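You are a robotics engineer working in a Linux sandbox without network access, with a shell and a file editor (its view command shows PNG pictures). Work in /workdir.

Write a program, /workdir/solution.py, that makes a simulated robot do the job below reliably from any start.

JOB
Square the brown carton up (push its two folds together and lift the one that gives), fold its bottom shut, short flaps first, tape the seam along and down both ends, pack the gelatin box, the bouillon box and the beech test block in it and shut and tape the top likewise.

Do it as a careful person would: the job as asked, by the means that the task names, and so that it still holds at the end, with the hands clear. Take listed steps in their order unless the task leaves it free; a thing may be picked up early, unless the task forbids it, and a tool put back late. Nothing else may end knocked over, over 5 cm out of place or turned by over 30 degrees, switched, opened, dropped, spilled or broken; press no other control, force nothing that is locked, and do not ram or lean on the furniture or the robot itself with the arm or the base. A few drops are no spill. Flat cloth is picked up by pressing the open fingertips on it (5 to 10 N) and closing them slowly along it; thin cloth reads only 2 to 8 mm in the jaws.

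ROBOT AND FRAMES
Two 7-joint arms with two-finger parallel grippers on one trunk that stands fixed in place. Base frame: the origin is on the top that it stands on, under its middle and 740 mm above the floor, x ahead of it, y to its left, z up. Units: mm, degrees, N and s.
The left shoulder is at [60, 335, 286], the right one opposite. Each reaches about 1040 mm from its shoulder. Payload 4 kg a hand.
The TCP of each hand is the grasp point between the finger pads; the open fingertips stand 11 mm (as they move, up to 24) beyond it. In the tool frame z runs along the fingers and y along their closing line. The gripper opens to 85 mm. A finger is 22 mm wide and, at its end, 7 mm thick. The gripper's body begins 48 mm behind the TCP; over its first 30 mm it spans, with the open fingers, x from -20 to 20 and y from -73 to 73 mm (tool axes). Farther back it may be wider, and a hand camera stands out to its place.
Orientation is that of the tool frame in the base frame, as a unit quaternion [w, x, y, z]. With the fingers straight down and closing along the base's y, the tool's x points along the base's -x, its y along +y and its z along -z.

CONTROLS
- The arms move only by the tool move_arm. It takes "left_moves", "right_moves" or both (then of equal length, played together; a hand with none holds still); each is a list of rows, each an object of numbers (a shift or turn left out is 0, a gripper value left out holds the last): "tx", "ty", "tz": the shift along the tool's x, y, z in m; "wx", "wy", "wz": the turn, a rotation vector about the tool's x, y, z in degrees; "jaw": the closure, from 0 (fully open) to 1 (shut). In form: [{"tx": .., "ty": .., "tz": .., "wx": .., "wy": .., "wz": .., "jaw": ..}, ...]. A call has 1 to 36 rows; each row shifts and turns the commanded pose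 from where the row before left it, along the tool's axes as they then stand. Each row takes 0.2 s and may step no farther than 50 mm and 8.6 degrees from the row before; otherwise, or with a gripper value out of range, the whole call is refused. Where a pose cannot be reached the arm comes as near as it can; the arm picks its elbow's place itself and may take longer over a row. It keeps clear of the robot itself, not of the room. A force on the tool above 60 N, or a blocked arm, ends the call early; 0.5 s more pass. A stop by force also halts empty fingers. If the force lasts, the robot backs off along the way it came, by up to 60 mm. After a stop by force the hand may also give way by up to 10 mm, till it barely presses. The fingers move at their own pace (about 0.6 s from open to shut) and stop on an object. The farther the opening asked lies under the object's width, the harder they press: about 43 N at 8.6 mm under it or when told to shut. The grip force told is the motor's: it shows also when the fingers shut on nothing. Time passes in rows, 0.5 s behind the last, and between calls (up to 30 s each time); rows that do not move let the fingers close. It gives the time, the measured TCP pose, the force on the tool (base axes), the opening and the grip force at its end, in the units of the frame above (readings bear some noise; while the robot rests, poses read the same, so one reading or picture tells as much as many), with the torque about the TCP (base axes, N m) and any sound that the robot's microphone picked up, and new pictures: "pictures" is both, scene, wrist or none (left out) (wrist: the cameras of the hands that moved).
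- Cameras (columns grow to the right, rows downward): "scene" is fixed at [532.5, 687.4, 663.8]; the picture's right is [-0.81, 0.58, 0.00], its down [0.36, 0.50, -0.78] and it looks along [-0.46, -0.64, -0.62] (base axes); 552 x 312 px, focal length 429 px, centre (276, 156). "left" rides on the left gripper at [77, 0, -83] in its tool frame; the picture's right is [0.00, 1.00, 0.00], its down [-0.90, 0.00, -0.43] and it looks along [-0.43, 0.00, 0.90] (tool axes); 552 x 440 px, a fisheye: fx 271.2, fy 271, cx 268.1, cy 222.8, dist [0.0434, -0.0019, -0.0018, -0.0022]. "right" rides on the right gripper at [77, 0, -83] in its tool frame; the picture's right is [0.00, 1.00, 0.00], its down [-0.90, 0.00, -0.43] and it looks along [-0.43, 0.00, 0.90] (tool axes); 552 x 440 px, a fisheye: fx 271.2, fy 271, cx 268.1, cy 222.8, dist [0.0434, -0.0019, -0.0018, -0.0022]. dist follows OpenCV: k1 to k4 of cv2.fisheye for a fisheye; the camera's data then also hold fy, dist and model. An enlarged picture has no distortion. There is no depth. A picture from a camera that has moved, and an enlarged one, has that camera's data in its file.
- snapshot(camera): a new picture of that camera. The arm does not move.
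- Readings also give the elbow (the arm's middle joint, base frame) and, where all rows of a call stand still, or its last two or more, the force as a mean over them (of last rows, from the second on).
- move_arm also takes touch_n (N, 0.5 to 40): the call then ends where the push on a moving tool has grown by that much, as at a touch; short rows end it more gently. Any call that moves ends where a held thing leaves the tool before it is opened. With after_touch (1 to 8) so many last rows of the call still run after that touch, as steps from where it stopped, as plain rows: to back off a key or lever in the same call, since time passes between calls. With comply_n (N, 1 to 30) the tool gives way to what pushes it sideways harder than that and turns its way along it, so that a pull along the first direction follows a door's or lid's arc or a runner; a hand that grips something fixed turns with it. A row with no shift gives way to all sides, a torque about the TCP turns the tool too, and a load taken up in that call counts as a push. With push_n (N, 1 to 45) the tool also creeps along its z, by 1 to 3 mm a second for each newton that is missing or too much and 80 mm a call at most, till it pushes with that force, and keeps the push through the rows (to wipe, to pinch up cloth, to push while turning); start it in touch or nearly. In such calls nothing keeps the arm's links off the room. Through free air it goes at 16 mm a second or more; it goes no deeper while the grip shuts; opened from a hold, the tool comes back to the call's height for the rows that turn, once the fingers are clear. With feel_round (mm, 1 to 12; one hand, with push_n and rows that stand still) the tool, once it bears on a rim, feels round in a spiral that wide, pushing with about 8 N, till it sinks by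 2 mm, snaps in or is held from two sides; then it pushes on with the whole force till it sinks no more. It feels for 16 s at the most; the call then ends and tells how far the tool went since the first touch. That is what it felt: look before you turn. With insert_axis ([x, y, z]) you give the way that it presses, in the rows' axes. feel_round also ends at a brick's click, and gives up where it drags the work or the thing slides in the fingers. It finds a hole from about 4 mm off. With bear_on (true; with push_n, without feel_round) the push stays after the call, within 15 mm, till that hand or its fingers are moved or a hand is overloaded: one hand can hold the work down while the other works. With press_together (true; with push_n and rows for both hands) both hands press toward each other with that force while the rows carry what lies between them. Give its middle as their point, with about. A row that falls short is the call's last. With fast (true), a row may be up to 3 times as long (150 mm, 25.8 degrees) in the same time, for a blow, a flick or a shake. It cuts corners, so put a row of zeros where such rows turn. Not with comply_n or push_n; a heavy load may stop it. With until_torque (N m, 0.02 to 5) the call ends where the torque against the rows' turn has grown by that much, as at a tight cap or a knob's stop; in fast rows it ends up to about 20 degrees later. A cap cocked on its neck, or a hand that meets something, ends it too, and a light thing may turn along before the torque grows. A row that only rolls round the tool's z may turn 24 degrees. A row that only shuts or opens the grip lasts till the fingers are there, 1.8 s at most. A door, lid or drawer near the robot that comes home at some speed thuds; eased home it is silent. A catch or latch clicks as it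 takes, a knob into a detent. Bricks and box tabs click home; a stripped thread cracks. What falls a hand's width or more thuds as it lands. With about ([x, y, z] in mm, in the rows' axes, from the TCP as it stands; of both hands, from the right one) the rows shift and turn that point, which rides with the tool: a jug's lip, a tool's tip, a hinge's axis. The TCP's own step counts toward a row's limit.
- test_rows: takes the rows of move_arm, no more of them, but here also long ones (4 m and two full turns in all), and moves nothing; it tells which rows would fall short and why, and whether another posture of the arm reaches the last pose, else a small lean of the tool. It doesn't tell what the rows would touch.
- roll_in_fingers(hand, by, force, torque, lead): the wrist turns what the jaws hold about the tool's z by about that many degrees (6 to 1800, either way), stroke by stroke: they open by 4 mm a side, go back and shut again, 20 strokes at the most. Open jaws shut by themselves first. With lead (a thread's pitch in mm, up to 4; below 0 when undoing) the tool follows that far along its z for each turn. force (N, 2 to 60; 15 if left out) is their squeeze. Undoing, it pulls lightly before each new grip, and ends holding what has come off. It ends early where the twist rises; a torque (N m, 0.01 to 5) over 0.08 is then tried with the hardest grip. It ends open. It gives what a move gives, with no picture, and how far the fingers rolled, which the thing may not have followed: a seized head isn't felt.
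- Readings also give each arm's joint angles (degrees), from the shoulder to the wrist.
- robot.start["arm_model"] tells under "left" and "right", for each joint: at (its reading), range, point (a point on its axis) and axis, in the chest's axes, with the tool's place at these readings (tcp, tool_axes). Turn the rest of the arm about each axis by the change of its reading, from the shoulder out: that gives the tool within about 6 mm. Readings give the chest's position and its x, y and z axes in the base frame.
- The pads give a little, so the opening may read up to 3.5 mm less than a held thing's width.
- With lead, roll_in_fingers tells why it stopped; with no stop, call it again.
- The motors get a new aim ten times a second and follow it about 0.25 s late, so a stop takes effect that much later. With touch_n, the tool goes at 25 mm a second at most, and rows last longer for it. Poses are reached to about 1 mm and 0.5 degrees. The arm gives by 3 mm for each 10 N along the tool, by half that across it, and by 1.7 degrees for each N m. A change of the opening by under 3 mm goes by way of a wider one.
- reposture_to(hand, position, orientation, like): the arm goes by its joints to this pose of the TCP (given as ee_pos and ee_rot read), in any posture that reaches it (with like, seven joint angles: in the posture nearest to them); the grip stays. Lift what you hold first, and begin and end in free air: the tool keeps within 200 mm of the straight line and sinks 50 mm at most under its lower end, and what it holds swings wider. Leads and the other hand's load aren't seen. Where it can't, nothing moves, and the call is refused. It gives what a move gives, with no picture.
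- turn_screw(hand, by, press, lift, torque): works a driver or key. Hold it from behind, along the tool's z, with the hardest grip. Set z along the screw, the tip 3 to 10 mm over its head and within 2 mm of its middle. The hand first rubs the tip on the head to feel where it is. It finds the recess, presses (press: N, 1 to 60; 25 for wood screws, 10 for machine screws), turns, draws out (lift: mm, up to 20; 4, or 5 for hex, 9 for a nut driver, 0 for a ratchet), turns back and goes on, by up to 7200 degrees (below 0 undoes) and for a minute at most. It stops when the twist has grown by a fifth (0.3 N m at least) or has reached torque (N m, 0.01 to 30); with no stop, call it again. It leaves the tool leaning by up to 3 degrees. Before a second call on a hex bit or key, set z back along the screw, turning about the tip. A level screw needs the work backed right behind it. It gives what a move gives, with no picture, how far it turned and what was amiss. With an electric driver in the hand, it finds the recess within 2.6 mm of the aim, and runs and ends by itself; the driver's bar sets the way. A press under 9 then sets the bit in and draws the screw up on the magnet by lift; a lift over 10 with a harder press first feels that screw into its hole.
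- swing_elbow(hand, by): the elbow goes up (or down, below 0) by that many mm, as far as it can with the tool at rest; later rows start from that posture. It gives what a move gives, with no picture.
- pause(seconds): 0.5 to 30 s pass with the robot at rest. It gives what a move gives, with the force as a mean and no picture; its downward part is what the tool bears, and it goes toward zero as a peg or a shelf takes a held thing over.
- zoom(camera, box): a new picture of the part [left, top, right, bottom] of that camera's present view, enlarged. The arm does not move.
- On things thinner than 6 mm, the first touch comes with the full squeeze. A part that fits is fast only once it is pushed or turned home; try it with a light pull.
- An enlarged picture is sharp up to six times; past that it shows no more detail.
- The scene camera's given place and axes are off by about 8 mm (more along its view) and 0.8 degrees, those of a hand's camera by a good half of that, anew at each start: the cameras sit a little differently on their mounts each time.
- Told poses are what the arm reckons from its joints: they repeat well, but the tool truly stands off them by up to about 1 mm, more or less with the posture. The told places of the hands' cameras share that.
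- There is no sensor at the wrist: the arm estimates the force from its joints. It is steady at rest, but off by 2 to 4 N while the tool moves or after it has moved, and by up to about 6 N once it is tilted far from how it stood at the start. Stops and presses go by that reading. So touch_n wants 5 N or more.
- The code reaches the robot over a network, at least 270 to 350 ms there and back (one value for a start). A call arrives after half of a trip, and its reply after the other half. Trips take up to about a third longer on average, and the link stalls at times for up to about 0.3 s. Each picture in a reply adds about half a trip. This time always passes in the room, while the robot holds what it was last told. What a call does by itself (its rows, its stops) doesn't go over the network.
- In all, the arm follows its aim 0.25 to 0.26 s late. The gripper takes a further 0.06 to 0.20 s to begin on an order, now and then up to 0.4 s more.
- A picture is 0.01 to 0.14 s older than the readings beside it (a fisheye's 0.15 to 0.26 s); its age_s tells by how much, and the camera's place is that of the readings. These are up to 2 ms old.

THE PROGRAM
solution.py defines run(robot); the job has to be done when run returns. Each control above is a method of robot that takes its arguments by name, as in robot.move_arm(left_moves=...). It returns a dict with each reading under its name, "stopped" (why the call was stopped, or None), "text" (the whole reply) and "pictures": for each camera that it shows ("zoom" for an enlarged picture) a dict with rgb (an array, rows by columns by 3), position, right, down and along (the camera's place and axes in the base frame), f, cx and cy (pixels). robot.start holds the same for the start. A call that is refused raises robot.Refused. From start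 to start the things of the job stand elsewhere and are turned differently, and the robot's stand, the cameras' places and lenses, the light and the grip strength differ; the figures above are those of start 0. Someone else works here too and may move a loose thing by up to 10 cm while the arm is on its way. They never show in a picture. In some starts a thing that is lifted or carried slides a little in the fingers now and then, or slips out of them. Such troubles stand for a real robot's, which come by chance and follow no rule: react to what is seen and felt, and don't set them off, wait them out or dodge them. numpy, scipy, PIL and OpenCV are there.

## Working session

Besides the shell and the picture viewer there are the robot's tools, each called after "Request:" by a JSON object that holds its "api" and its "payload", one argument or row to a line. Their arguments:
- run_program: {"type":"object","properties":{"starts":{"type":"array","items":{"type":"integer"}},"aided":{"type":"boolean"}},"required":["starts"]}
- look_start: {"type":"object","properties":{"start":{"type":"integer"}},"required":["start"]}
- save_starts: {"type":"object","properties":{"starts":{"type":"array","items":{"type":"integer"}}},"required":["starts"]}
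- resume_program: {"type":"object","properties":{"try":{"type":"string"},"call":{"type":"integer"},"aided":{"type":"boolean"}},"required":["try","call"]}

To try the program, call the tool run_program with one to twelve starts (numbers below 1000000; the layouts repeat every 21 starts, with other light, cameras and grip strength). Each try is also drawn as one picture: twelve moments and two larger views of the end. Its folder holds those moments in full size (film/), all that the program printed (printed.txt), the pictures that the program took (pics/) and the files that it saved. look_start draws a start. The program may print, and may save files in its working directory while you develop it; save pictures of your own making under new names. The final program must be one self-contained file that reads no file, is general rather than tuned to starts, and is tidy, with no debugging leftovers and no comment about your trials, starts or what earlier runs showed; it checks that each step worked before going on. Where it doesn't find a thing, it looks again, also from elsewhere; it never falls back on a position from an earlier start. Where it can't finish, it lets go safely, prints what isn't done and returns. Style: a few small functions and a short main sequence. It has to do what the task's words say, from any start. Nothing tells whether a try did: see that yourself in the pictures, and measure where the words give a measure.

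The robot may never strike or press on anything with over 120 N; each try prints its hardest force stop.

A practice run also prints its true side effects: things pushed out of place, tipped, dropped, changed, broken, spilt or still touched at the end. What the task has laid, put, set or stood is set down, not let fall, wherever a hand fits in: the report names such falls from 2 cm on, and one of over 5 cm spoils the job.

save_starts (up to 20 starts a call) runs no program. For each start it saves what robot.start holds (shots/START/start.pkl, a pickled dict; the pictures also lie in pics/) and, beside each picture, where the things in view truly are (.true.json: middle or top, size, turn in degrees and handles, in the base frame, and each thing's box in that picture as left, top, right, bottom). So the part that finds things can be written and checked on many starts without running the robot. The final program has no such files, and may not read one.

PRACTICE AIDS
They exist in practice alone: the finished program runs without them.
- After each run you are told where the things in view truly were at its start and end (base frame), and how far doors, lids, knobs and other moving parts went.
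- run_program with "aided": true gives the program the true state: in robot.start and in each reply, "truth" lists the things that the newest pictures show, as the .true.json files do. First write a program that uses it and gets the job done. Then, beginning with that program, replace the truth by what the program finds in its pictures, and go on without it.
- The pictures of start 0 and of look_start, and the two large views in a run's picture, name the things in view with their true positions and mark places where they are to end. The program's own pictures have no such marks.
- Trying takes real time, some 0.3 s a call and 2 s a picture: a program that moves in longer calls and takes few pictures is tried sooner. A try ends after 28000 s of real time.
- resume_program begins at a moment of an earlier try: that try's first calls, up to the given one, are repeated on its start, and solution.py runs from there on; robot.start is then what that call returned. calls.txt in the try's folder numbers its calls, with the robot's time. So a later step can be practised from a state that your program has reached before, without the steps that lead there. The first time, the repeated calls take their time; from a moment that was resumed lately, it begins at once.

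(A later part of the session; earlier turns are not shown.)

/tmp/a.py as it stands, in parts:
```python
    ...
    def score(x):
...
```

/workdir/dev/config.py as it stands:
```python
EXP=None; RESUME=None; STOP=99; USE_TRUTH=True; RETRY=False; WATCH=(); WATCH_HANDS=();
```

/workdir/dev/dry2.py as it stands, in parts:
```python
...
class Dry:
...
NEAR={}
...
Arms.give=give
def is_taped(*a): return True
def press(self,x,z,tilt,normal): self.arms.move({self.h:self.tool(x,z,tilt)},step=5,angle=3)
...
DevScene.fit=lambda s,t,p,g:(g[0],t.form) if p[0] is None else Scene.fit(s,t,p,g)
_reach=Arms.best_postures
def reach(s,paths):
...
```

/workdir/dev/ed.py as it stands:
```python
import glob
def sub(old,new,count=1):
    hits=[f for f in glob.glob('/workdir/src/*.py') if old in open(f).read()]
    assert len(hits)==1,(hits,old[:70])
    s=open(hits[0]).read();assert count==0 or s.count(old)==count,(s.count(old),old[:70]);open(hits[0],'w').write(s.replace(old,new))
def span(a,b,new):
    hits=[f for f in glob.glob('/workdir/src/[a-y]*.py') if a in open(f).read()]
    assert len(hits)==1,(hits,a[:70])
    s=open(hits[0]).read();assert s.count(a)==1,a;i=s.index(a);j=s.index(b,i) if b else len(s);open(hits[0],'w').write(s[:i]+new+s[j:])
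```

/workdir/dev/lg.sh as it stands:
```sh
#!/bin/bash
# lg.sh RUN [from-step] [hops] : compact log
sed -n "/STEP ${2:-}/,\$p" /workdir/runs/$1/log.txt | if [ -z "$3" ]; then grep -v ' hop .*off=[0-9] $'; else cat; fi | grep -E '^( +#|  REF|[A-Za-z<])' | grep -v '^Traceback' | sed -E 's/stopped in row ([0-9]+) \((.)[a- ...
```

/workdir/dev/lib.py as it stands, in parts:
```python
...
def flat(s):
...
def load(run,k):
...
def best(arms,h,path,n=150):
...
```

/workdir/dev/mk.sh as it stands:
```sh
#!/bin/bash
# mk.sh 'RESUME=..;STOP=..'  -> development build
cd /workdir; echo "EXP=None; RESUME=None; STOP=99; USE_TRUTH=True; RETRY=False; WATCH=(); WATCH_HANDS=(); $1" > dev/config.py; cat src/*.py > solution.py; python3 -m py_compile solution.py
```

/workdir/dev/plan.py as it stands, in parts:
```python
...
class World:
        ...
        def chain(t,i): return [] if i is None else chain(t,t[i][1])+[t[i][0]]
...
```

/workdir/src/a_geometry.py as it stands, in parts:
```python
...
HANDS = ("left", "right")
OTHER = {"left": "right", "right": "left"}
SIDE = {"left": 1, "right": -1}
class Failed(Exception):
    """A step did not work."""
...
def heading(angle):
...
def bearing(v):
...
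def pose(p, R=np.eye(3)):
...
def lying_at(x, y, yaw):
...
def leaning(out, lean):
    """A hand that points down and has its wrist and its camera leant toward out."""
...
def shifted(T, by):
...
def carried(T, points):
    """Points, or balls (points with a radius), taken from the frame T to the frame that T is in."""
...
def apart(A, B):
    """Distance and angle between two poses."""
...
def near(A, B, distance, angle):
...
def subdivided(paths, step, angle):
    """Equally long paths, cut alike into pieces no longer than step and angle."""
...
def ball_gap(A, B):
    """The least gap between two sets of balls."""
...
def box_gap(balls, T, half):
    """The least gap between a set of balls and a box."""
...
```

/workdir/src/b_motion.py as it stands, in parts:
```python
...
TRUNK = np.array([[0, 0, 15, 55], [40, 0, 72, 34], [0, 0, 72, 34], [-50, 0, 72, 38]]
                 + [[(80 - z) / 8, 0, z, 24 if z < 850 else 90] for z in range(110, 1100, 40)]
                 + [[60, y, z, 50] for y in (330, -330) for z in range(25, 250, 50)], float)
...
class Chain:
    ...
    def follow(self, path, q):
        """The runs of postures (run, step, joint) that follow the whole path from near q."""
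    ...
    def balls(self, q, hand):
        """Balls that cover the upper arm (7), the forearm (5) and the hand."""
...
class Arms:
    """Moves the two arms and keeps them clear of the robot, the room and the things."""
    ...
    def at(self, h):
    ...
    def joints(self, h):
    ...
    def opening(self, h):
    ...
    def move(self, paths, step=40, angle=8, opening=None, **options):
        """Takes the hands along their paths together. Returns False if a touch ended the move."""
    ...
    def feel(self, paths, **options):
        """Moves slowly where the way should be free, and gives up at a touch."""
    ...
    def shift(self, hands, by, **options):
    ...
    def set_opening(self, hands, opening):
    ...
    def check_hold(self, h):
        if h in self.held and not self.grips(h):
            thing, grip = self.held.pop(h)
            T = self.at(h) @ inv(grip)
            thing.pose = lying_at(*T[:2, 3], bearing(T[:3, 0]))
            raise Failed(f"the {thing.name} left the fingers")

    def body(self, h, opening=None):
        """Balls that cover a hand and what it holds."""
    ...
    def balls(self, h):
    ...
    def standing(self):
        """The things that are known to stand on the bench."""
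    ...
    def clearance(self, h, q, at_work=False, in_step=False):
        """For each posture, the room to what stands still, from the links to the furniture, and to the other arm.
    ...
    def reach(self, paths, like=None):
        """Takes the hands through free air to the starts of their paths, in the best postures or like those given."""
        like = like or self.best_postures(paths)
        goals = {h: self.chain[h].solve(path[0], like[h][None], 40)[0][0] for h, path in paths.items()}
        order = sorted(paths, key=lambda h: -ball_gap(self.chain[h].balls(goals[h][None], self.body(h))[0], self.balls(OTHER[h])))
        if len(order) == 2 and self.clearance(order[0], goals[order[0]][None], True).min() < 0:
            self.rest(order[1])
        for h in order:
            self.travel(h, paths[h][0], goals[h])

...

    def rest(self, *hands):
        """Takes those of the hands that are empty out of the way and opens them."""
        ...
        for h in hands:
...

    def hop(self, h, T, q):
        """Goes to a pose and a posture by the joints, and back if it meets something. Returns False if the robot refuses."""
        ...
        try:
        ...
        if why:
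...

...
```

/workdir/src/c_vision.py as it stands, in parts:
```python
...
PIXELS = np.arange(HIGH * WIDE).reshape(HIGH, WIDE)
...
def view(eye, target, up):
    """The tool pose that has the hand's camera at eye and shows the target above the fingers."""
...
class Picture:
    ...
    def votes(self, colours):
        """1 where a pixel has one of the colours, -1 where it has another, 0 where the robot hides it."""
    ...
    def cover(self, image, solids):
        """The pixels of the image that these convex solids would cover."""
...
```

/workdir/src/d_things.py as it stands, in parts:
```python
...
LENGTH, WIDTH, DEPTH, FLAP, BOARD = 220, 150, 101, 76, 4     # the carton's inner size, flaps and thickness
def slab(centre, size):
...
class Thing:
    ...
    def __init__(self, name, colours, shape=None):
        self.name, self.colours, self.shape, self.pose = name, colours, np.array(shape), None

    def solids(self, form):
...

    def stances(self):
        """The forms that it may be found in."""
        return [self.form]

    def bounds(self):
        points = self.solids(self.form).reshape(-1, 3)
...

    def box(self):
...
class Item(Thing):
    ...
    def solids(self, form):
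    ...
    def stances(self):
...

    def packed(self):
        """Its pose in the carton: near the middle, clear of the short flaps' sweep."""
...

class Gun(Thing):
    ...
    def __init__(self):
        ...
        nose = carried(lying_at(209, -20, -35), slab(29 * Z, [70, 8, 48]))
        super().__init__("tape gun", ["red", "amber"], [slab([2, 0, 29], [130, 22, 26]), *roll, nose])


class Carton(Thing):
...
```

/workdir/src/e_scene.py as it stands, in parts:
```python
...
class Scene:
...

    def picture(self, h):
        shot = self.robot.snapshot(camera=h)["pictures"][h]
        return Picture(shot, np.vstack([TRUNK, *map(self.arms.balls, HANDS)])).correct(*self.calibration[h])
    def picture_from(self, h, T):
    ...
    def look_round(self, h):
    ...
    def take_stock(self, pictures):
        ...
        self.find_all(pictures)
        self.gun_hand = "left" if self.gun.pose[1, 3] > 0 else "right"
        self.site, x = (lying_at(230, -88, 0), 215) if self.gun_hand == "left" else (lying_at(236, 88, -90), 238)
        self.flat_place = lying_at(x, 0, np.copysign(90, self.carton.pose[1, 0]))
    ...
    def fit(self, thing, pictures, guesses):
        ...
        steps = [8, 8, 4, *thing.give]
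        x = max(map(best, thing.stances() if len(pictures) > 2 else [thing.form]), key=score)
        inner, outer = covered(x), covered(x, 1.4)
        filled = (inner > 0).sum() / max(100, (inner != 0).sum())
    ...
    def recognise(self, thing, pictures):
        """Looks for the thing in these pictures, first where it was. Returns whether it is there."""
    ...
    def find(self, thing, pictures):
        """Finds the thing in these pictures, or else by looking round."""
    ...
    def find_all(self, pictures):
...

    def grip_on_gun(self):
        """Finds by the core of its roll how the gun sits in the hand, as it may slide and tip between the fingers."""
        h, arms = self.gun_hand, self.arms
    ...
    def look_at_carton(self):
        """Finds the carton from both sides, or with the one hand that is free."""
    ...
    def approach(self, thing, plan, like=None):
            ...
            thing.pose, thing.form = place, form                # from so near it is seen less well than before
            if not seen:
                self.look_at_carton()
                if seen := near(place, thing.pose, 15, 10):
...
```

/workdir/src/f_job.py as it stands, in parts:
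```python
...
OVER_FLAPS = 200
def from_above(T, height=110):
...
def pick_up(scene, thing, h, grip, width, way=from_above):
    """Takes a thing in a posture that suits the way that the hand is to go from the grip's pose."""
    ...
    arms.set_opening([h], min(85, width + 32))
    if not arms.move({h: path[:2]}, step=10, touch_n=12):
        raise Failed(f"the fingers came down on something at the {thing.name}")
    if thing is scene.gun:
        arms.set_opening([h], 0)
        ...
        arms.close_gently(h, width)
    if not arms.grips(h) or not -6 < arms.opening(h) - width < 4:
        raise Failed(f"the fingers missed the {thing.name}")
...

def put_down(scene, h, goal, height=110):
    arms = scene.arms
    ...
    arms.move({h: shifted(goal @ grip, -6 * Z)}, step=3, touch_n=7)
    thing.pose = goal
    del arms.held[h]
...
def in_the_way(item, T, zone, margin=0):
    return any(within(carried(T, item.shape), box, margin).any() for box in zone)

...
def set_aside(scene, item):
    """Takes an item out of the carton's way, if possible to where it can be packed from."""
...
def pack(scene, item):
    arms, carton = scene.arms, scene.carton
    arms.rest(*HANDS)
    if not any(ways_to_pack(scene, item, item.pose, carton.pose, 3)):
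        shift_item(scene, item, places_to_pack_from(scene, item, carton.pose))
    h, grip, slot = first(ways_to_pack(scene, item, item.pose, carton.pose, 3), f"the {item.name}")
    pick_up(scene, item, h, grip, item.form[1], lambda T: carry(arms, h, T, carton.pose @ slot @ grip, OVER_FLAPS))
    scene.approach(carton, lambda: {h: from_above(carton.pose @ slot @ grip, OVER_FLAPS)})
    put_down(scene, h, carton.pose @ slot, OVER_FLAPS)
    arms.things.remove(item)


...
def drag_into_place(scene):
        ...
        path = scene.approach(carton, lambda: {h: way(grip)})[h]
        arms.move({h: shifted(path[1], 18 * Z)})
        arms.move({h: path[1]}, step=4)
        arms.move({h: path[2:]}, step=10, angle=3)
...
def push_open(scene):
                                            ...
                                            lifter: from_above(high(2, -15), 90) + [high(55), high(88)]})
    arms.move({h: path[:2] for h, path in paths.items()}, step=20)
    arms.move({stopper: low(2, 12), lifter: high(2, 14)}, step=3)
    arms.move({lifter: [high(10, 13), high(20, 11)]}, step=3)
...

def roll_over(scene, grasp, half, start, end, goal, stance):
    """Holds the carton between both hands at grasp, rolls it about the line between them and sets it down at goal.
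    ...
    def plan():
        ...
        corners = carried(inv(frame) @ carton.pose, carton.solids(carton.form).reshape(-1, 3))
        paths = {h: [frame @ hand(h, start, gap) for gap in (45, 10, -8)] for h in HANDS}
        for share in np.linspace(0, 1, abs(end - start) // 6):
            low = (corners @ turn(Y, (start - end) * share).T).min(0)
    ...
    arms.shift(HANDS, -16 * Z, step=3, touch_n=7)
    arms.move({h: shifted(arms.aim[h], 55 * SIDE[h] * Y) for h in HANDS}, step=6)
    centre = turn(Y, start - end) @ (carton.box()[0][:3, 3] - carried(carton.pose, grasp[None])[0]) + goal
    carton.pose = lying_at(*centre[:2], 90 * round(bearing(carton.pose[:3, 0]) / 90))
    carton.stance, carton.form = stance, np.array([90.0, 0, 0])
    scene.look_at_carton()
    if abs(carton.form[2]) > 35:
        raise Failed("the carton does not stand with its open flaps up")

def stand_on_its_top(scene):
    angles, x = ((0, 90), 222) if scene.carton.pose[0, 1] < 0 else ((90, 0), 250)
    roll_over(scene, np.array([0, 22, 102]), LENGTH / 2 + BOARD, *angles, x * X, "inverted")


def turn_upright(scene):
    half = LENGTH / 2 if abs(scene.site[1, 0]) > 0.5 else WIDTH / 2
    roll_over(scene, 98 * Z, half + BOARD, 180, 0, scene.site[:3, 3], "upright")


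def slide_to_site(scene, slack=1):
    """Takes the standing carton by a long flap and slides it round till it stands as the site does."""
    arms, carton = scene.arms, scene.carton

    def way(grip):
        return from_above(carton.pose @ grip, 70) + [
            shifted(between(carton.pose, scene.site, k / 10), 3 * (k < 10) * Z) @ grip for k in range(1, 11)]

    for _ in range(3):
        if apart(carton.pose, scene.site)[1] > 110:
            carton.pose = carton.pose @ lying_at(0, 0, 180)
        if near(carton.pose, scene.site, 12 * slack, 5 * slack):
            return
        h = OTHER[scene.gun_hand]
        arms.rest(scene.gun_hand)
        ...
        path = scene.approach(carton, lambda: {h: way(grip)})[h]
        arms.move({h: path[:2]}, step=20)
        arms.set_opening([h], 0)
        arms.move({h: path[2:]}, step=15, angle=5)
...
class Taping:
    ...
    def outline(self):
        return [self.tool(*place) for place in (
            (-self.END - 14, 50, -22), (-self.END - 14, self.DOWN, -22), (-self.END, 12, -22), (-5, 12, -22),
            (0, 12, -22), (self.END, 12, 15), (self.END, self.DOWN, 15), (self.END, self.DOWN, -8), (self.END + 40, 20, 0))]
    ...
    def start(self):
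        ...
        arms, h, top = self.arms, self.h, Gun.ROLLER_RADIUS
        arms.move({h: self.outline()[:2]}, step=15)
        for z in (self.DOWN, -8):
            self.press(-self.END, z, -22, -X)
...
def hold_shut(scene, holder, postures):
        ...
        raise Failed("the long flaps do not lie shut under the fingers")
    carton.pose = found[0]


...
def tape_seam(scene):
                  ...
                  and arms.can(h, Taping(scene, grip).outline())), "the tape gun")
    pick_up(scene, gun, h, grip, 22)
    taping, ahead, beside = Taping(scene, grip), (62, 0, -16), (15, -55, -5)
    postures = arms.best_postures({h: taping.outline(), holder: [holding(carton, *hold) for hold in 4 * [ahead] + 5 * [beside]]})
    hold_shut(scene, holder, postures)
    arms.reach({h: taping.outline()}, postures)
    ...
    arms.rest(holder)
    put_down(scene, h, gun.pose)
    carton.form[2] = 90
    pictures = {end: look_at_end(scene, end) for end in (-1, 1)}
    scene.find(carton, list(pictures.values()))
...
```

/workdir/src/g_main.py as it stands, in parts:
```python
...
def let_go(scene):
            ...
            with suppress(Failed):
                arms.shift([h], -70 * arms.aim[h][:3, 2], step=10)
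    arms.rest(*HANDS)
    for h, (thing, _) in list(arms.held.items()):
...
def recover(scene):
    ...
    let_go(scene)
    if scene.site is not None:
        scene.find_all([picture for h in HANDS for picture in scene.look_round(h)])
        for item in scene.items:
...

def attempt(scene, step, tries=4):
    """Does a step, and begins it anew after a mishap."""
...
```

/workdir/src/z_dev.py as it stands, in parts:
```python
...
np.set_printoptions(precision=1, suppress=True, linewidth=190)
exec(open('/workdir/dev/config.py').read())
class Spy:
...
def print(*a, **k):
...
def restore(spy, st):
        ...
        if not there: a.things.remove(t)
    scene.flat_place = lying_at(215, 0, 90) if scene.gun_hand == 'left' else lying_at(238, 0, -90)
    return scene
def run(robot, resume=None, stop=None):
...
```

```bash
cd /workdir; cat > /tmp/e.py <<'E'
import sys; sys.path.insert(0,'/workdir/dev')
from ed import *
sub('''        x = max(map(best, thing.stances() if len(pictures) > 2 else [thing.form]), key=score)
''','''        x = best(thing.form)
        for other in map(best, thing.other_stances()):
            x = other if score(other) > 1.1 * score(x) else x
''')
span('''    def stances(self):
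        """The forms''','''    def bounds(self):''','''    def other_stances(self):
        """The other forms that it may be found in after a fall."""
        return []

''')
span('''    def stances(self):''','''    def packed(self):''','''    def other_stances(self):
        sizes = list(itertools.permutations(self.form))[1:] if self.fell else []
        return [size for size in sizes if (size[0] > size[1]) == (self.form[0] > self.form[1])]

''')
sub('''        self.name, self.colours, self.shape, self.pose = name, colours, np.array(shape), None
''','''        self.name, self.colours, self.shape = name, colours, np.array(shape)
        self.pose, self.fell = None, False
''')
sub('''            thing.pose = lying_at(*T[:2, 3], bearing(T[:3, 0]))
''','''            thing.pose, thing.fell = lying_at(*T[:2, 3], bearing(T[:3, 0])), True
''')
sub('''        if not seen:
            raise Failed(f"the {thing.name} is not where it was")''','''        if not seen or (thing.fell and not np.allclose(thing.form, form, atol=6)):
            raise Failed(f"the {thing.name} is not where it was")''')
# --- put_down and pack
span('''def put_down(scene, h, goal, height=110):''','''    thing.pose = goal''','''def put_down(scene, h, goal, height=110, slack=22):
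    """Lowers the held thing till it stands, at most slack above the goal."""
    arms = scene.arms
    thing, grip = arms.held[h]
    arms.reach({h: from_above(goal @ grip, height)})
    if thing is scene.gun:
        grip = scene.grip_on_gun()
    if arms.move({h: shifted(goal @ grip, 22 * Z)}, step=10, touch_n=12):
        arms.move({h: shifted(goal @ grip, -6 * Z)}, step=3, touch_n=7)
    elif apart(arms.at(h), goal @ grip)[0] > slack:
        arms.move({h: shifted(goal @ grip, height * Z)}, step=20)
        raise Failed(f"the {thing.name} came down on something")
''')
sub('''    put_down(scene, h, carton.pose @ slot, OVER_FLAPS)
    arms.things.remove(item)
''','''    put_down(scene, h, carton.pose @ slot, OVER_FLAPS, 86 - item.form[2])
    if not scene.is_packed(item, scene.picture(h)):
        raise Failed(f"the {item.name} does not show in the carton")
''')
sub('''    arms, carton = scene.arms, scene.carton
    arms.rest(*HANDS)
    if not any(ways_to_pack''','''    arms, carton = scene.arms, scene.carton
    if item not in arms.things:
        return
    arms.rest(*HANDS)
    if not any(ways_to_pack''')
sub('''    def grip_on_gun(self):
        """Finds''','''    def is_packed(self, item, picture):
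        """Whether a picture into the carton shows the item. If so it no longer counts as a thing on the bench."""
        floor = picture.cover(PIXELS, carried(self.carton.pose, slab(30 * Z, [LENGTH - 30, WIDTH - 30, 0])[None]))
        own, grey = picture.votes(item.colours).flat[floor] > 0, picture.grey.flat[floor]
        if "brown" in item.colours:
            own &= grey > 1.3 * np.median(grey[own])            # wood is lighter than card in its own shade
        if own.mean() > 0.02:
            self.arms.things.remove(item)
        return item not in self.arms.things

    def grip_on_gun(self):
        """Finds''')
span('''    if scene.site is not None:
        scene.find_all''','''def attempt''','''    if scene.site is None:
        return
    arms, carton = scene.arms, scene.carton
    pictures = [picture for h in HANDS for picture in scene.look_round(h)]
    scene.find(carton, pictures)
    for item in scene.loose_items():
        if carton.stance == "upright" and not scene.recognise(item, pictures):
            arms.rest(*HANDS)
            centre = carton.pose[:3, 3]
            scene.is_packed(item, scene.picture_from(scene.gun_hand, view(centre + 400 * Z, centre, SIDE[scene.gun_hand] * Y)))
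    scene.find_all(pictures)
    for item in scene.loose_items():
        set_aside(scene, item)
    bring_back_to_site(scene)


''')
sub('''    def picture(self, h):
        shot = self.robot''','''    def loose_items(self):
        return [item for item in self.items if item in self.arms.things]

    def picture(self, h):
        shot = self.robot''')
# --- guarded descents
sub('''        arms.move({h: shifted(path[1], 18 * Z)})
''','''        arms.move({h: shifted(path[1], 90 * Z)})
        arms.feel({h: shifted(path[1], 18 * Z)})
''')
sub('''    arms.move({h: path[:2] for h, path in paths.items()}, step=20)
''','''    arms.feel({h: path[:2] for h, path in paths.items()})
''',2)
sub('''        arms.move({h: path[:2]}, step=20)
''','''        arms.feel({h: path[:2]})
''')
sub('''        arms.move({h: self.outline()[:2]}, step=15)
''','''        arms.feel({h: self.outline()[:2]})
''')
sub('''    if not arms.move({h: path[:2]}, step=10, touch_n=12):
        raise Failed(f"the fingers came down on something at the {thing.name}")
''','''    arms.feel({h: path[:2]})
''')
# --- two-handed carrying
sub('def roll_over(scene, grasp, half, start, end, goal, stance):','def roll_over(scene, grasp, start, end, goal, stance):')
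sub('''    arms, carton = scene.arms, scene.carton

    def hand(h, angle, gap):''','''    arms, carton = scene.arms, scene.carton
    half = (LENGTH if abs(carton.pose[1, 0]) > 0.7 else WIDTH) / 2 + BOARD

    def hand(h, angle, gap):''')
sub('abs(end - start) // 6):','max(abs(end - start) // 6, 8)):')
sub('''    carton.stance, carton.form = stance, np.array([90.0, 0, 0])
    scene.look_at_carton()
    if abs(carton.form[2]) > 35:
''','''    form = carton.form if stance == carton.stance else np.array([90.0, 0, 0])
    carton.stance, carton.form = stance, form
    scene.look_at_carton()
    if abs(carton.form[2] - form[2]) > 35:
''')
sub('np.array([0, 22, 102]), LENGTH / 2 + BOARD, *angles','np.array([0, 22, 102]), *angles')
span('''def turn_upright(scene):''','''    """Takes the standing carton by a long flap''','''def turn_upright(scene):
    roll_over(scene, 98 * Z, 180, 0, scene.site[:3, 3], "upright")


def off_site(scene):
    """How far the carton, whose two ends are alike, is shifted and turned from the site."""
    if apart(scene.carton.pose, scene.site)[1] > 110:
        scene.carton.pose = scene.carton.pose @ lying_at(0, 0, 180)
    return apart(scene.carton.pose, scene.site)


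def bring_back_to_site(scene):
    distance, angle = off_site(scene) if scene.carton.stance != "lying" else (0, 0)
    if (distance > 20 or angle > 8) and angle < 45:
        roll_over(scene, (scene.carton.rim - 45) * Z, 90, 90, scene.site[:3, 3], scene.carton.stance)


def slide_to_site(scene):
''')
span('''    for _ in range(3):
        if apart(carton.pose, scene.site)''','''        h = OTHER[scene.gun_hand]''','''    for slack in (1, 1, 1.5):
        if np.less(off_site(scene), (12 * slack, 5 * slack)).all():
            return
''')
sub('''                arms.shift([h], -70 * arms.aim[h][:3, 2], step=10)
''','''                upright = arms.aim[h][2, 2] < -0.9
                arms.shift([h], -max(70, upright * (250 - arms.aim[h][2, 3])) * arms.aim[h][:3, 2], step=10)
''')
E
python3 /tmp/e.py; dev/mk.sh ''; grep -n "def is_taped" dev/dry2.py; sed -i 's/^def is_taped(\*a): return True/&\nDevScene.is_packed=lambda s,i,p: s.arms.things.remove(i) or True/' dev/dry2.py; dev/lg.sh 056_start14 4 | grep -v ' hop ' | cut -c1-120 | head -75
```

```text
53:def is_taped(*a): return True
STEP 4 bring the carton within reach: call 56 clock 152 real 264
 #59 t=162 l[350.1 420. 379.9] F[-1 -1 -1] w=85.1/0 r[349.7 -419.9 380.] F[-2 0 -2] w=85.1/0
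see carton [61] q=[1.0, 0.0] at [185. -112.] -97.3 [2.8 0. 0.]
 #62 t=169 l[184.4 -112.6 31.3] F[0 0 -1] w=85.1/0
 #63 t=171 l[184.1 -112.8 23.] F[-3 5 19] w=85.6/1
 #64 t=175 l[237.9 -5.5 21.1] F[-4 -6 14] w=88.1/4
 #65 t=176 l[239.3 -1.8 50.4] F[-1 -1 2] w=85.1/0 stopped in row 3 (left hand): the held thing left the tool
 #66 t=178 l[236.6 2.1 112.9] F[-2 0 -2] w=85.1/0
see carton [68, 70] q=[0.97, 0.05] at [238.5 -6.5] -92.0 [2. 0. 0.] ERR [-0.4 -0.9] 0.0 true [2. 0. 0.]
STEP 5 push the carton open: call 70 clock 190 real 321
 #71 t=192 l[305.3 239.3 442.3] F[0 -2 -1] w=0.0/24 r[305.4 -63.4 442.3] F[-2 0 0] w=0.0/24
see carton [74, 75] q=[0.72, 0.03] at [236.5 -8.] -92.7 [2.8 0. 0.] ERR [1.2 -2.8] -0.7 true [2. 0. 0.]
 #76 t=205 l[257. 203.9 23.3] F[-3 -1 -3] w=0.0/24 r[242.1 -218.9 23.5] F[-2 1 -1] w=0.0/23
 #77 t=208 l[256.7 189. 23.5] F[-2 26 1] w=0.0/19 r[242.8 -201. 24.1] F[-2 -29 2] w=0.0/19
 #78 t=211 r[239.8 -195.9 63.3] F[0 -27 4] w=0.0/19
 #79 t=219 l[257.8 205.1 24.2] F[-3 -2 -2] w=0.0/23 r[238.8 -210.4 66.7] F[-2 0 -2] w=0.0/23
 #80 t=221 l[257.4 205.3 113.5] F[-1 0 -2] w=0.0/24 r[238.4 -210.2 156.9] F[-2 1 -2] w=0.0/24
see carton [82, 84] q=[0.97, 0.07] at [236.4 3.] -92.0 [26.5 0. 0.]
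STEP 6 square it up: call 84 clock 230 real 398
see carton [88, 89] q=[0.92, 0.09] at [239.9 2.] -91.7 [27.5 0. 0.] ERR [0.1 2.3] 0.3 true [27.1 0. 0.]
 #90 t=249 l[112.7 94.8 32.3] F[0 -2 -1] w=0.0/24 r[236.1 -209. 63.3] F[-3 2 -1] w=0.0/23
 #91 t=251 l[112.8 94.6 22.7] F[-3 0 14] w=0.0/19
 #92 t=256 r[246. 21.4 132.5] F[-3 0 0] w=0.0/23
 #93 t=258 r[246.4 37.3 119.9] F[-2 0 2] w=0.0/23 TOUCH r7
 #94 t=261 r[236.1 -126.9 148.4] F[-1 1 -2] w=0.0/23
 #95 t=263 l[112.7 94.9 37.3] F[1 -1 -1] w=0.0/23 r[235.9 -127.3 208.2] F[-2 2 -2] w=0.0/23
 #96 t=264 l[73.6 117.6 58.4] F[2 -2 -1] w=0.0/24
see carton [100, 102] q=[0.97, 0.1] at [239.8 55.1] -92.0 [77.8 0. 0.] ERR [1. -0.7] 0.0 true [79.3 0. 0.]
STEP 7 stand it bottom up: call 102 clock 279 real 481
 #103 t=281 l[305.8 239.5 442.9] F[-1 -2 -1] w=24.8/0 r[305.6 -63.6 442.2] F[-1 0 0] w=24.8/0
 #105 t=287 l[349.8 420.2 379.9] F[-1 -1 -1] w=85.1/0
see carton [111, 112] q=[0.92, 0.09] at [236.8 56.1] -94.7 [77.5 0. 0.] ERR [0.1 -3.7] -2.7 true [79.3 0. 0.]
 #113 t=317 l[266.4 200.6 102.4] F[1 -5 -4] w=85.1/0 r[256. -92.5 102.1] F[-2 0 -1] w=24.8/0 the right forearm leant on 
 #114 t=319 l[266.7 186.6 101.8] F[0 6 -2] w=85.6/0 r[257.5 -77.3 101.7] F[-2 -9 -1] w=24.8/0
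 #115 t=324 l[256.2 132.5 115.9] F[0 2 -4] w=85.6/0 r[256.2 -132.7 116.2] F[-2 -7 -2] w=24.8/0
 #116 t=326 l[256.1 132.5 101.3] F[0 -1 -1] w=85.6/1 r[255.7 -132.7 101.7] F[-2 -5 2] w=25.3/0
 #117 t=329 l[255.9 185.5 100.1] F[-1 -4 -4] w=85.1/0 r[256.2 -185.8 100.2] F[-4 -1 -1] w=24.8/0
see carton [122, 128] q=[0.95, -0.84] at [226.8 11.8] -90.0 [80.5 0. 0.] ERR [-0.6 -0.7] 0.0 true [83.2 0. 0.]
STEP 8 turn it for taping: call 128 clock 363 real 602
 #130 t=370 r[349.8 -419.8 380.3] F[-1 1 -1] w=85.1/0
 #131 t=371 l[305.9 239.3 442.3] F[-2 -1 -1] w=45.3/0
see carton [133] q=[0.94, -0.2] at [227.8 8.8] -90.5 [81.8 0. 0.] ERR [2.4 0.3] -0.5 true [83.2 0. 0.]
 #134 t=381 l[149.4 11.8 239.9] F[-3 1 -1] w=45.3/0
 #135 t=383 l[149.6 11.8 240.1] F[-2 0 -1] w=3.7/24
 #136 t=386 l[158.6 87.8 240.1] F[-2 1 0] w=3.7/25
 #137 t=387 l[158.7 87.7 240.1] F[-1 0 0] w=44.9/0
 #138 t=388 l[158.4 87.8 310.4] F[-1 0 -2] w=44.9/0
see carton [140, 142] q=[0.93, -0.73] at [232. 72.] -89.0 [69. 0. 0.] ERR [1.2 -0.4] 1.0 true [72.3 0. -0.1]
see carton [145] q=[0.94, -0.1] at [234. 72.] -90.7 [72.5 0. 0.] ERR [1.2 1.6] -0.7 true [72.3 0. -0.1]
 #146 t=412 l[154.5 71. 240.] F[-1 0 0] w=44.9/0
 #147 t=413 l[154.7 71. 240.2] F[-1 -1 -1] w=3.7/25
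 #148 t=416 l[158.8 87.9 240.4] F[-2 -1 -1] w=3.7/24
 #149 t=418 l[158.8 87.9 240.3] F[-1 -1 -2] w=44.9/0
 #150 t=419 l[159.1 87.7 309.9] F[-1 0 -1] w=44.9/0
see carton [152, 154] q=[0.93, -0.71] at [231. 86.] -89.5 [67.5 0. 0.] ERR [1.2 -0.4] 0.5 true [69.9 0. 0.1]
STEP 9 fold the bottom shut: call 154 clock 428 real 701
 #155 t=431 l[305.4 239.1 442.6] F[-1 -1 -2] w=24.8/0 r[305. -63.3 442.3] F[-2 0 -2] w=24.8/0
see carton [158, 159] q=[0.91, -0.14] at [231. 87.] -90.0 [67.5 0. 3.5] ERR [0.2 -0.4] 0.0 true [69.9 0. 0.1]
 #160 t=451 l[230.2 169.3 143.9] F[0 -3 1] w=24.8/0 r[231.6 2.5 143.3] F[0 3 -1] w=24.8/0
 #161 t=454 l[230.4 136.5 207.] F[-1 -1 -1] w=24.8/0 r[231.3 35.7 207.] F[-2 0 -4] w=24.8/0
 #162 t=456 l[230. 136.2 307.1] F[0 -1 -1] w=24.8/0 r[232.1 35.6 307.] F[-1 0 0] w=24.8/0
 #163 t=457 l[230.2 136.4 306.9] F[0 -1 -1] w=42.1/0 r[231.6 35.8 306.2] F[-2 -1 0] w=42.1/0
see carton [169, 170] q=[0.95, 0.04] at [232. 84.] -89.5 [90.2 90. 1.] ERR [1.3 1.] 0.5 true [90.2 87.3 0.1]
 #171 t=486 l[207.7 85.1 205.5] F[-3 0 5] w=42.3/1 r[256.3 86.2 206.4] F[2 -1 3] w=42.1/1
 #172 t=488 l[161.5 85.5 239.6] F[0 0 1] w=42.1/0 r[300.7 86.1 239.5] F[0 2 -2] w=42.1/0
 #173 t=490 l[161.5 85.5 306.8] F[-1 1 0] w=42.1/0 r[300.4 86.3 307.3] F[0 0 -2] w=42.1/0
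see carton [175, 177] q=[0.95, -0.03] at [229. 84.] -89.2 [86.8 90. 44.5] ERR [-0.2 -2.] 0.8 true [89.1 87.5 43.9]
STEP 10 tape the bottom: call 177 clock 505 real 824
 #180 t=516 l[350.2 419.7 379.5] F[-2 0 -1] w=85.1/0 r[349.7 -420.2 379.8] F[-3 2 -1] w=85.1/0
see tape gun [184] q=[0.85, -0.01] at [109.5 -509.4] 9.5 [] ERR [2. 1.4] 0.5
 #185 t=530 r[107.8 -509.4 140.8] F[-2 0 0] w=54.5/0
 #186 t=536 r[117.7 -507.9 30.4] F[-2 0 0] w=54.5/0
 #187 t=537 r[117.6 -508. 30.7] F[-2 0 0] w=22.1/29
 #188 t=539 r[117.1 -507.8 141.1] F[-2 0 -4] w=22.1/29
see carton [190] q=[0.99, 0.01] at [231. 83.5] -89.2 [88.8 90. 42.] ERR [0.3 0.] 0.8 true [89.1 87.5 43.9]
```

```bash
cd /workdir; grep -H -E 'leant|blocked|brush|struck|ramm' runs/*/log.txt | sed -E 's/runs.//; s/.log.txt://; s/ +/ /g; s/F\[[^]]*\]//g; s/w=[0-9./]+//g' | cut -c1-260; sed -n '/STEP 7/,/#114/p' runs/056_start14/log.txt | cut -c1-130; cat runs/056_start14/printed.txt | head
```

```text
053_start12 #393 t=1157 hop r[252 48 490] q=[ -84 27 -145 128 -47 7 28] off=59 stopped (right hand): the arm was blocked (forearm on something outside); the commanded pose is now the measured one
053_start12MISHAP a move ended early (stopped (right hand): the arm was blocked (forearm on something outside); the commanded pose is now the measured one). fold_flaps bend_flaps approach reach travel <genexpr> glide hop
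053_start12 #395 t=1162 r[250.2 48.7 490.1]   the right forearm leant on something, up to 64 N hardest press of base, trunk or arm so far: 64 N stops so far: 2 stopped in row 3 (right hand): the arm was blocked (forearm on something outside); the com
056_start14 #113 t=317 l[266.4 200.6 102.4]   r[256. -92.5 102.1]   the right forearm leant on something, up to 5 N
STEP 7 stand it bottom up: call 102 clock 279 real 481
  #103 t=281 l[305.8 239.5 442.9] F[-1 -2 -1] w=24.8/0 r[305.6 -63.6 442.2] F[-1  0  0] w=24.8/0
  #104 t=285 hop l[350 420 380] q=[ -90   25 -104   93   24   93  -58] off=2 
  #105 t=287 l[349.8 420.2 379.9] F[-1 -1 -1] w=85.1/0
  #106 t=296 hop r[515 -36 488] q=[ 59  -4  41 123  61 -32 -55] off=1 
  #107 t=300 hop r[ 288 -146  322] q=[  9  17  46 141 121 -97 -19] off=1 
  #108 t=304 hop r[ 256 -127  102] q=[-29  82   1 138 112 -74  37] off=3 
  #109 t=310 hop l[568 429 243] q=[-78  36 -67 123  85  -1 -36] off=5 
  #110 t=315 hop l[268 236 101] q=[-58  76 -15 124 144 -66  -1] off=2 
see carton [111, 112] ok=True q=[0.92, 0.09] 0.3s at [236.8  56.1] -94.7 [77.5  0.   0. ] ERR [ 0.1 -3.7] -2.7 true form [79.3  0.
  #113 t=317 l[266.4 200.6 102.4] F[ 1 -5 -4] w=85.1/0 r[256.  -92.5 102.1] F[-2  0 -1] w=24.8/0 the right forearm leant on someth
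  #114 t=319 l[266.7 186.6 101.8] F[ 0  6 -2] w=85.6/0 r[257.5 -77.3 101.7] F[-2 -9 -1] w=24.8/0
Trying again: the right arm finds no way.
FAILED 10 tape the bottom Failed('the tape gun left the fingers')
reached 10 call 255 clock 796 real 1427
```

```bash
cd /workdir; cat > /tmp/e.py <<'E'
import sys; sys.path.insert(0,'/workdir/dev')
from ed import *
span('''    def rest(self, *hands):''','''    def hop(self''','''    def withdraw(self, h):
        T = pose([350, 420 * SIDE[h], 380], leaning(heading(45 * SIDE[h]), 0))
        if not near(T, self.aim[h], 5, 5):
            self.reach({h: [T]})

    def rest(self, *hands):
        """Takes those of the hands that are empty out of the way and opens them."""
        hands = [h for h in hands if h not in self.held]
        for h in hands:
            self.withdraw(h)
        self.set_opening(hands, 85)

''')
sub('self.rest(order[1])','self.withdraw(order[1])')
E
python3 /tmp/e.py; dev/mk.sh ''
cat > dev/marg.py <<'E'
"""marg.py RUN FROM TO [python]: dry run; tells small joint play / room of each worked path, and how held things travel"""
import sys;sys.path.insert(0,'/workdir/dev')
import dry2
from dry2 import *
OUT=[];TR={}
def who():
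    f=sys._getframe(2)
    while f.f_code.co_name in('reach','approach','best_postures','picture_from','<listcomp>','bp'): f=f.f_back
    g=f
    while g and 'scene' not in g.f_locals: g=g.f_back
    return f"{g.f_locals['scene'].step}{f.f_code.co_name[:4]}"
_bp=Arms.best_postures
def bp(s,paths):
    q=_bp(s,paths)
    for h,path in paths.items():
        ch=s.chain[h];r=ch.follow(subdivided([path],40,10)[0],q[h][None])
        if not len(r): OUT.append(f'{who()}.{h[0]}:lost'); continue
        P=np.minimum(r[0]-ch.low,ch.high-r[0]).min(0);room=s.clearance(h,r[0],True,True).min()
        if P.min()<1 or room<6: OUT.append(f'{who()}.{h[0]}:'+''.join(f'j{j+1}' for j in range(7) if P[j]<1)+f'r{room:.0f}')
    return q
Arms.best_postures=bp
_hop=Arms.hop
def hop(s,h,T,q):
    if h in s.held:
        t=TR.setdefault('t',[0,0,0]);t[0]=max(t[0],T[2,3]);t[1]+=1.1+np.abs(q-s.joints(h)).max()/21
    return _hop(s,h,T,q)
Arms.hop=hop
_put=dry2.put_down
def put(scene,h,goal,*a):
    t,g=scene.arms.held[h];_put(scene,h,goal,*a);z,sec,_=TR.pop('t')
    if t is scene.gun or z>270 or sec>12: OUT.append(f"[{scene.step}{t.name[:3]} {h[0]}{np.degrees(np.arccos(-g[2,2])):.0f} z{z:.0f} {sec:.0f}s]")
dry2.put_down=put
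_restore=dry2.restore
def restore(spy,st):
    sc=_restore(spy,st)
    if st['n']<45: sc.site,sc.flat_place=sites(sc)
    exec(' '.join(sys.argv[4:]),globals(),dict(sc=sc));return sc
def sites(sc):
    c=copy(sc);c.map_bench=c.find_all=lambda p:0;c.take_stock([]);return c.site,c.flat_place
dry2.restore=restore
d=sys.argv[1];k=int(sys.argv[2]);st=pickle.load(open(f'/workdir/runs/{d}/state{k:02d}.pkl','rb'));print(d[-7:],*sys.argv[4:],end=' ')
run(Dry(st['start'],st['reply']),(d,k),int(sys.argv[3]))
print('  ',*OUT,*[f'near{k[0]}{k[1]}-{k[2]}:{v}' for k,v in dry2.NEAR.items() if v<8])
E
python3 -c "
import pickle;print(pickle.load(open('/workdir/runs/056_start14/state01.pkl','rb'))['truth']['red tape gun'])"
export OMP_NUM_THREADS=1; for s in 236,88 236,30 215,50 215,20 225,0 205,70; do echo "sc.site=lying_at($s,-90)"; done | xargs -P2 -I{} sh -c "python3 dev/marg.py 056_start14 1 99 '{}' 2>&1 | grep -v -e WHY -e prefix -e 'trunk other' | tr '\n' ' '; echo"
```

```text
{'name': 'red tape gun', 'centre': [191.0, -485.0, 29.0], 'size': [307.0, 125.0, 58.0], 'yaw': 5.0, 'tilt': 0, 'foot_top_z': [0.0, 58.0], 'handles': [[99.0, -510.0, 29.0]], 'n': 19}
start14 sc.site=lying_at(236,30,-90) FAILED 1 move the gelatin box out of the way IndexError('too many indices for array: array is 0-dimensional, but 1 were indexed') reached 1 call 19 clock 59 real 0    start14 sc.site=lying_at(236,88,-90) FAILED 1 move the gelatin box out of the way IndexError('too many indices for array: array is 0-dimensional, but 1 were indexed') reached 1 call 19 clock 59 real 0    

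start14 sc.site=lying_at(215,50,-90) FAILED 1 move the gelatin box out of the way IndexError('too many indices for array: array is 0-dimensional, but 1 were indexed') reached 1 call 19 clock 59 real 0    start14 sc.site=lying_at(215,20,-90) FAILED 1 move the gelatin box out of the way IndexError('too many indices for array: array is 0-dimensional, but 1 were indexed') reached 1 call 19 clock 59 real 0    

start14 sc.site=lying_at(225,0,-90) FAILED 1 move the gelatin box out of the way IndexError('too many indices for array: array is 0-dimensional, but 1 were indexed') reached 1 call 19 clock 59 real 0    
start14 sc.site=lying_at(205,70,-90) FAILED 1 move the gelatin box out of the way IndexError('too many indices for array: array is 0-dimensional, but 1 were indexed') reached 1 call 19 clock 59 real 0    
```

```bash
cd /workdir; python3 - <<'E'
import sys; sys.path.insert(0,'/workdir/dev')
from ed import *
sub('carried(T, item.shape)','carried(T, item.solids(item.form))')
E
dev/mk.sh ''; cat > dev/mm.sh <<'E'
#!/bin/bash
# mm.sh : reads lines "RUN FROM TO [python]" and runs marg.py on each
cd /workdir; export OMP_NUM_THREADS=1
xargs -d '\n' -P2 -I{} bash -c 'set -f; o=$(timeout 500 python3 dev/marg.py $0 2>&1 | grep -v -e WHY -e prefix -e "trunk other" | tr "\n" " "); echo "$o"' {} | sed -E 's/ +/ /g; s/reached 18 call [0-9]+ clock//; s/sc.site=lying_at//; s/real [0-9]+//'
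E
chmod +x dev/mm.sh; for s in 236,88 236,30 215,50 215,20 225,0 205,70; do echo "056_start14 1 99 sc.site=lying_at($s,-90)"; done | dev/mm.sh
```

```text
FAILED 11 turn the carton over Failed('out of reach for the left and the right arm') reached 11 call 188 clock 510  5push.r:r-5 6squa.l:j4r24 7roll.r:r-3 [10tap r45 z451 31s] near7hr-tap:-1 
start14 (236,88,-90)  958  5push.r:r-5 6squa.l:j4r24 7roll.r:r-3 [10tap r68 z590 31s] 11roll.r:r-4 [13gel l0 z283 12s] 14pick.l:r5 [14bou l0 z279 7s] [15bee r10 z288 8s] 16bend.r:r5 17pick.r:j4r60 [17tap r45 z542 21s] near7hr-tap:-1 
start14 (215,50,-90)  951  5push.r:r-5 6squa.l:j4r24 7roll.r:r-3 10pick.r:j4r60 [10tap r45 z521 22s] 11roll.r:r-7 [13gel l0 z303 11s] 14pick.l:r5 [14bou l0 z285 8s] [15bee r10 z288 8s] 16bend.l:r-5 17pick.r:j4r60 [17tap r45 z479 20s] near7hr-tap:-1 near11hr-tap:-12 
FAILED 11 turn the carton over Failed('out of reach for the left and the right arm') reached 11 call 192 clock 516  5push.r:r-5 6squa.l:j4r24 7roll.r:r-3 9bend.l:r-4 10pick.r:j4r60 [10tap r45 z496 25s] near7hr-tap:-1 
FAILED 11 turn the carton over Failed('out of reach for the left and the right arm') reached 11 call 180 clock 492  5push.r:r-5 6squa.l:j4r24 7roll.r:r-3 9bend.l:r1 [10tap r45 z459 34s] near7hr-tap:-1 
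start14 (205,70,-90) FAILED 15 pack the beech test block Failed('no arm can reach a free place for the beech test block') reached 15 call 269 clock 724  5push.r:r-4 6squa.l:j4r24 7roll.r:r-3 [10tap r45 z655 37s] 11roll.r:j4r-7 [13gel l0 z292 8s] 14pick.l:r5 [14bou l0 z276 6s] near7hr-tap:-1 near11hr-tap:6 
```

```bash
cd /workdir; python3 - <<'E'
s=open('/workdir/dev/marg.py').read()
s=s.replace("+f'r{room:.0f}')","+f'r{room:.0f}'+culprit(s,h,r[0])*int(room<6))").replace("_bp=Arms","""def culprit(s,h,r):
    B=s.chain[h].balls(r,s.body(h));c=[]
    for i in range(1,B.shape[1]):
        b=B[:,i:i+1];c+=[(box_gap(b,*x).min(),f'F{k}@{i}') for k,x in enumerate(s.furniture)]
        if i>2: c+=[(ball_gap(b,TRUNK).min(),f'T@{i}')]
        if i<12: c+=[(box_gap(b,*t.box()).min(),f'{t.name[:3]}@{i}') for t in s.standing()]+[((b[...,2]-b[...,3]).min(),'top')]
    return min(c+[(ball_gap(B[:,11:],B[:,:4]).min(),'self'),(ball_gap(B[:,12:24],B[:,4:9]).min(),'self2')])[1]
_bp=Arms""",1)
open('/workdir/dev/marg.py','w').write(s)
import sys; sys.path.insert(0,'/workdir/dev')
from ed import *
sub('(-self.END - 14, 50, -22)','(-self.END - 16, 18, -22)')
sub('(-self.END - 14, self.DOWN, -22)','(-self.END - 16, self.DOWN, -22)')
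sub('''    carton.pose = found[0]
''','''    carton.pose, carton.form = found[0], shut.form
''')
sub('''    carton.form[2] = 90
    pictures''','''    pictures''')
E
dev/mk.sh ''; for s in 232,75 236,88; do echo "056_start14 9 13 sc.site=sc.carton.pose=lying_at($s,-90)"; done | dev/mm.sh;  echo "056_start14 5 8" | dev/mm.sh; sed -n '/STEP 10/,/#200/p' runs/056_start14/log.txt | grep hop | cut -c1-100
```

```text
start14 sc.site=sc.carton.pose=lying_at(236,88,-90) reached 13 call 256 clock 721  10pick.r:j4r60 [10tap r45 z479 21s] 11roll.r:r-4tap@11 
start14 sc.site=sc.carton.pose=lying_at(232,75,-90) reached 13 call 258 clock 722  10pick.r:j4r60 10put_.r:j4r68 [10tap r45 z470 19s] 11roll.r:r-7tap@11 
start14 reached 8 call 115 clock 326  5push.r:r5F4@11 6squa.l:j4r25 7roll.r:r-3tap@11 near7hr-tap:-1 
  #178 t=510 hop l[350 420 380] q=[ -90   24 -103   93   24   93  -58] off=2 
  #179 t=514 hop r[ 350 -420  380] q=[ -94   19 -100   93   19   90  -51] off=2 
  #181 t=522 hop r[ 578 -541  410] q=[-85   7 -59 116  83  -9 -37] off=3 
  #182 t=526 hop r[ 254 -537  226] q=[-122    7  -29  138  130  -56  -28] off=1 
  #183 t=528 hop r[ 108 -509  141] q=[-133   26   -2  140  144  -55  -13] off=4 
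  #189 t=547 hop l[230  22 305] q=[ 56  24 -19  82  14  98  14] off=1 
  #193 t=567 hop r[ 327 -342  283] q=[-77  22  -4 142 125 -80 -52] off=1 
  #194 t=570 hop r[ 304 -173  348] q=[-40 -10  -3 142 118 -81 -69] off=1 
  #195 t=573 hop r[382  10 505] q=[ -4 -16 -23 118 101 -42 -89] off=1 
  #196 t=576 hop r[416 118 691] q=[  2  -7 -36  98  80 -18 -78] off=2 
  #197 t=578 hop r[411 156 761] q=[  5  -3 -45  88  66  -5 -69] off=4 
  #198 t=580 hop r[395 188 804] q=[  8   2 -53  78  62   8 -69] off=7 
  #199 t=584 hop r[185 267 825] q=[ 35  19 -66  37  15  57 -44] off=3 
  #200 t=587 hop r[244 293 642] q=[ 43  39 -66  20  12  87 -59] off=3 
```

View /workdir/runs/056_start14/film.png

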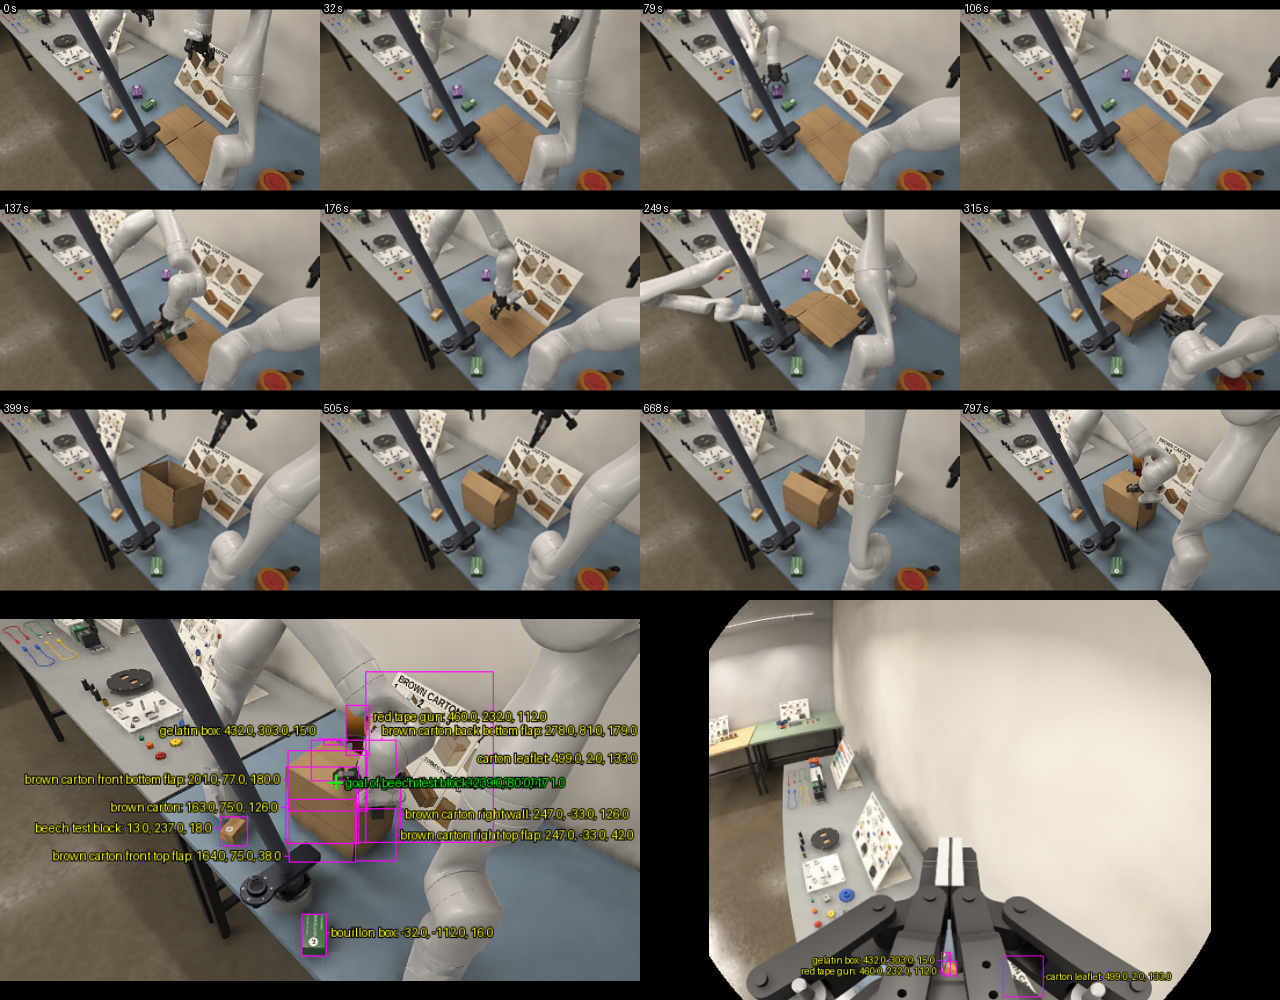

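```bash
cd /workdir; python3 - <<'E'
import sys; sys.path.insert(0,'/workdir/dev')
from ed import *
sub('not -6 < arms.opening(h) - width < 4','not -6 < arms.opening(h) - width < 2')
sub('for gap in (45, 10, -8)','for gap in (38, 10, -8)')
sub('55 * SIDE[h] * Y','48 * SIDE[h] * Y')
span('''    angles, x = ((0, 90), 222)''','''def turn_upright''','''    if scene.carton.pose[0, 1] < 0:
        roll_over(scene, np.array([0, 22, 102]), 0, 90, 222 * X, "inverted")
    else:
        roll_over(scene, np.array([0, 22, 114]), 90, 0, scene.site[:3, 3], "inverted")


''')
sub('lying_at(236, 88, -90)','lying_at(234, 85, -90)')
sub('''    pick_up(scene, gun, h, grip, 22)
''','''    pick_up(scene, gun, h, grip, 22)
    if not gun.fell:
        gun.home = gun.pose
''')
sub('put_down(scene, h, gun.pose)','put_down(scene, h, gun.home)')
sub('''        self.gun_hand = "left" if''','''        self.gun.home = self.gun.pose
        self.gun_hand = "left" if''')
sub('''[slab([2, 0, 29], [130, 22, 26]), *roll, nose])
''','''[slab([2, 0, 29], [130, 22, 26]), *roll, nose])
        self.home = None
''')
sub('''    scene.flat_place = lying_at(215, 0, 90) if''','''    scene.gun.home = scene.gun.pose
    scene.flat_place = lying_at(215, 0, 90) if''')
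E
dev/mk.sh ''; printf '056_start14 1 99\n056_start2 1 99\n' | dev/mm.sh
```

```text
start14  941  5push.r:r-5F4@11 6squa.l:j4r24 10pick.r:j4r60 [10tap r45 z531 21s] 11roll.r:r-2tap@11 [13gel l0 z290 12s] 14pick.l:r5T@19 [14bou l0 z279 7s] [15bee r10 z285 8s] 17pick.r:j4r60 17put_.r:j4r68 [17tap r45 z452 17s] 
_start2  1001  6squa.l:j4r24 10pick.r:j4r31 [10tap r58 z468 30s] [13gel l0 z290 9s] [14bou l0 z300 7s] [15bee l0 z328 9s] 17pick.r:j4r31 [17tap r58 z446 33s] 
```

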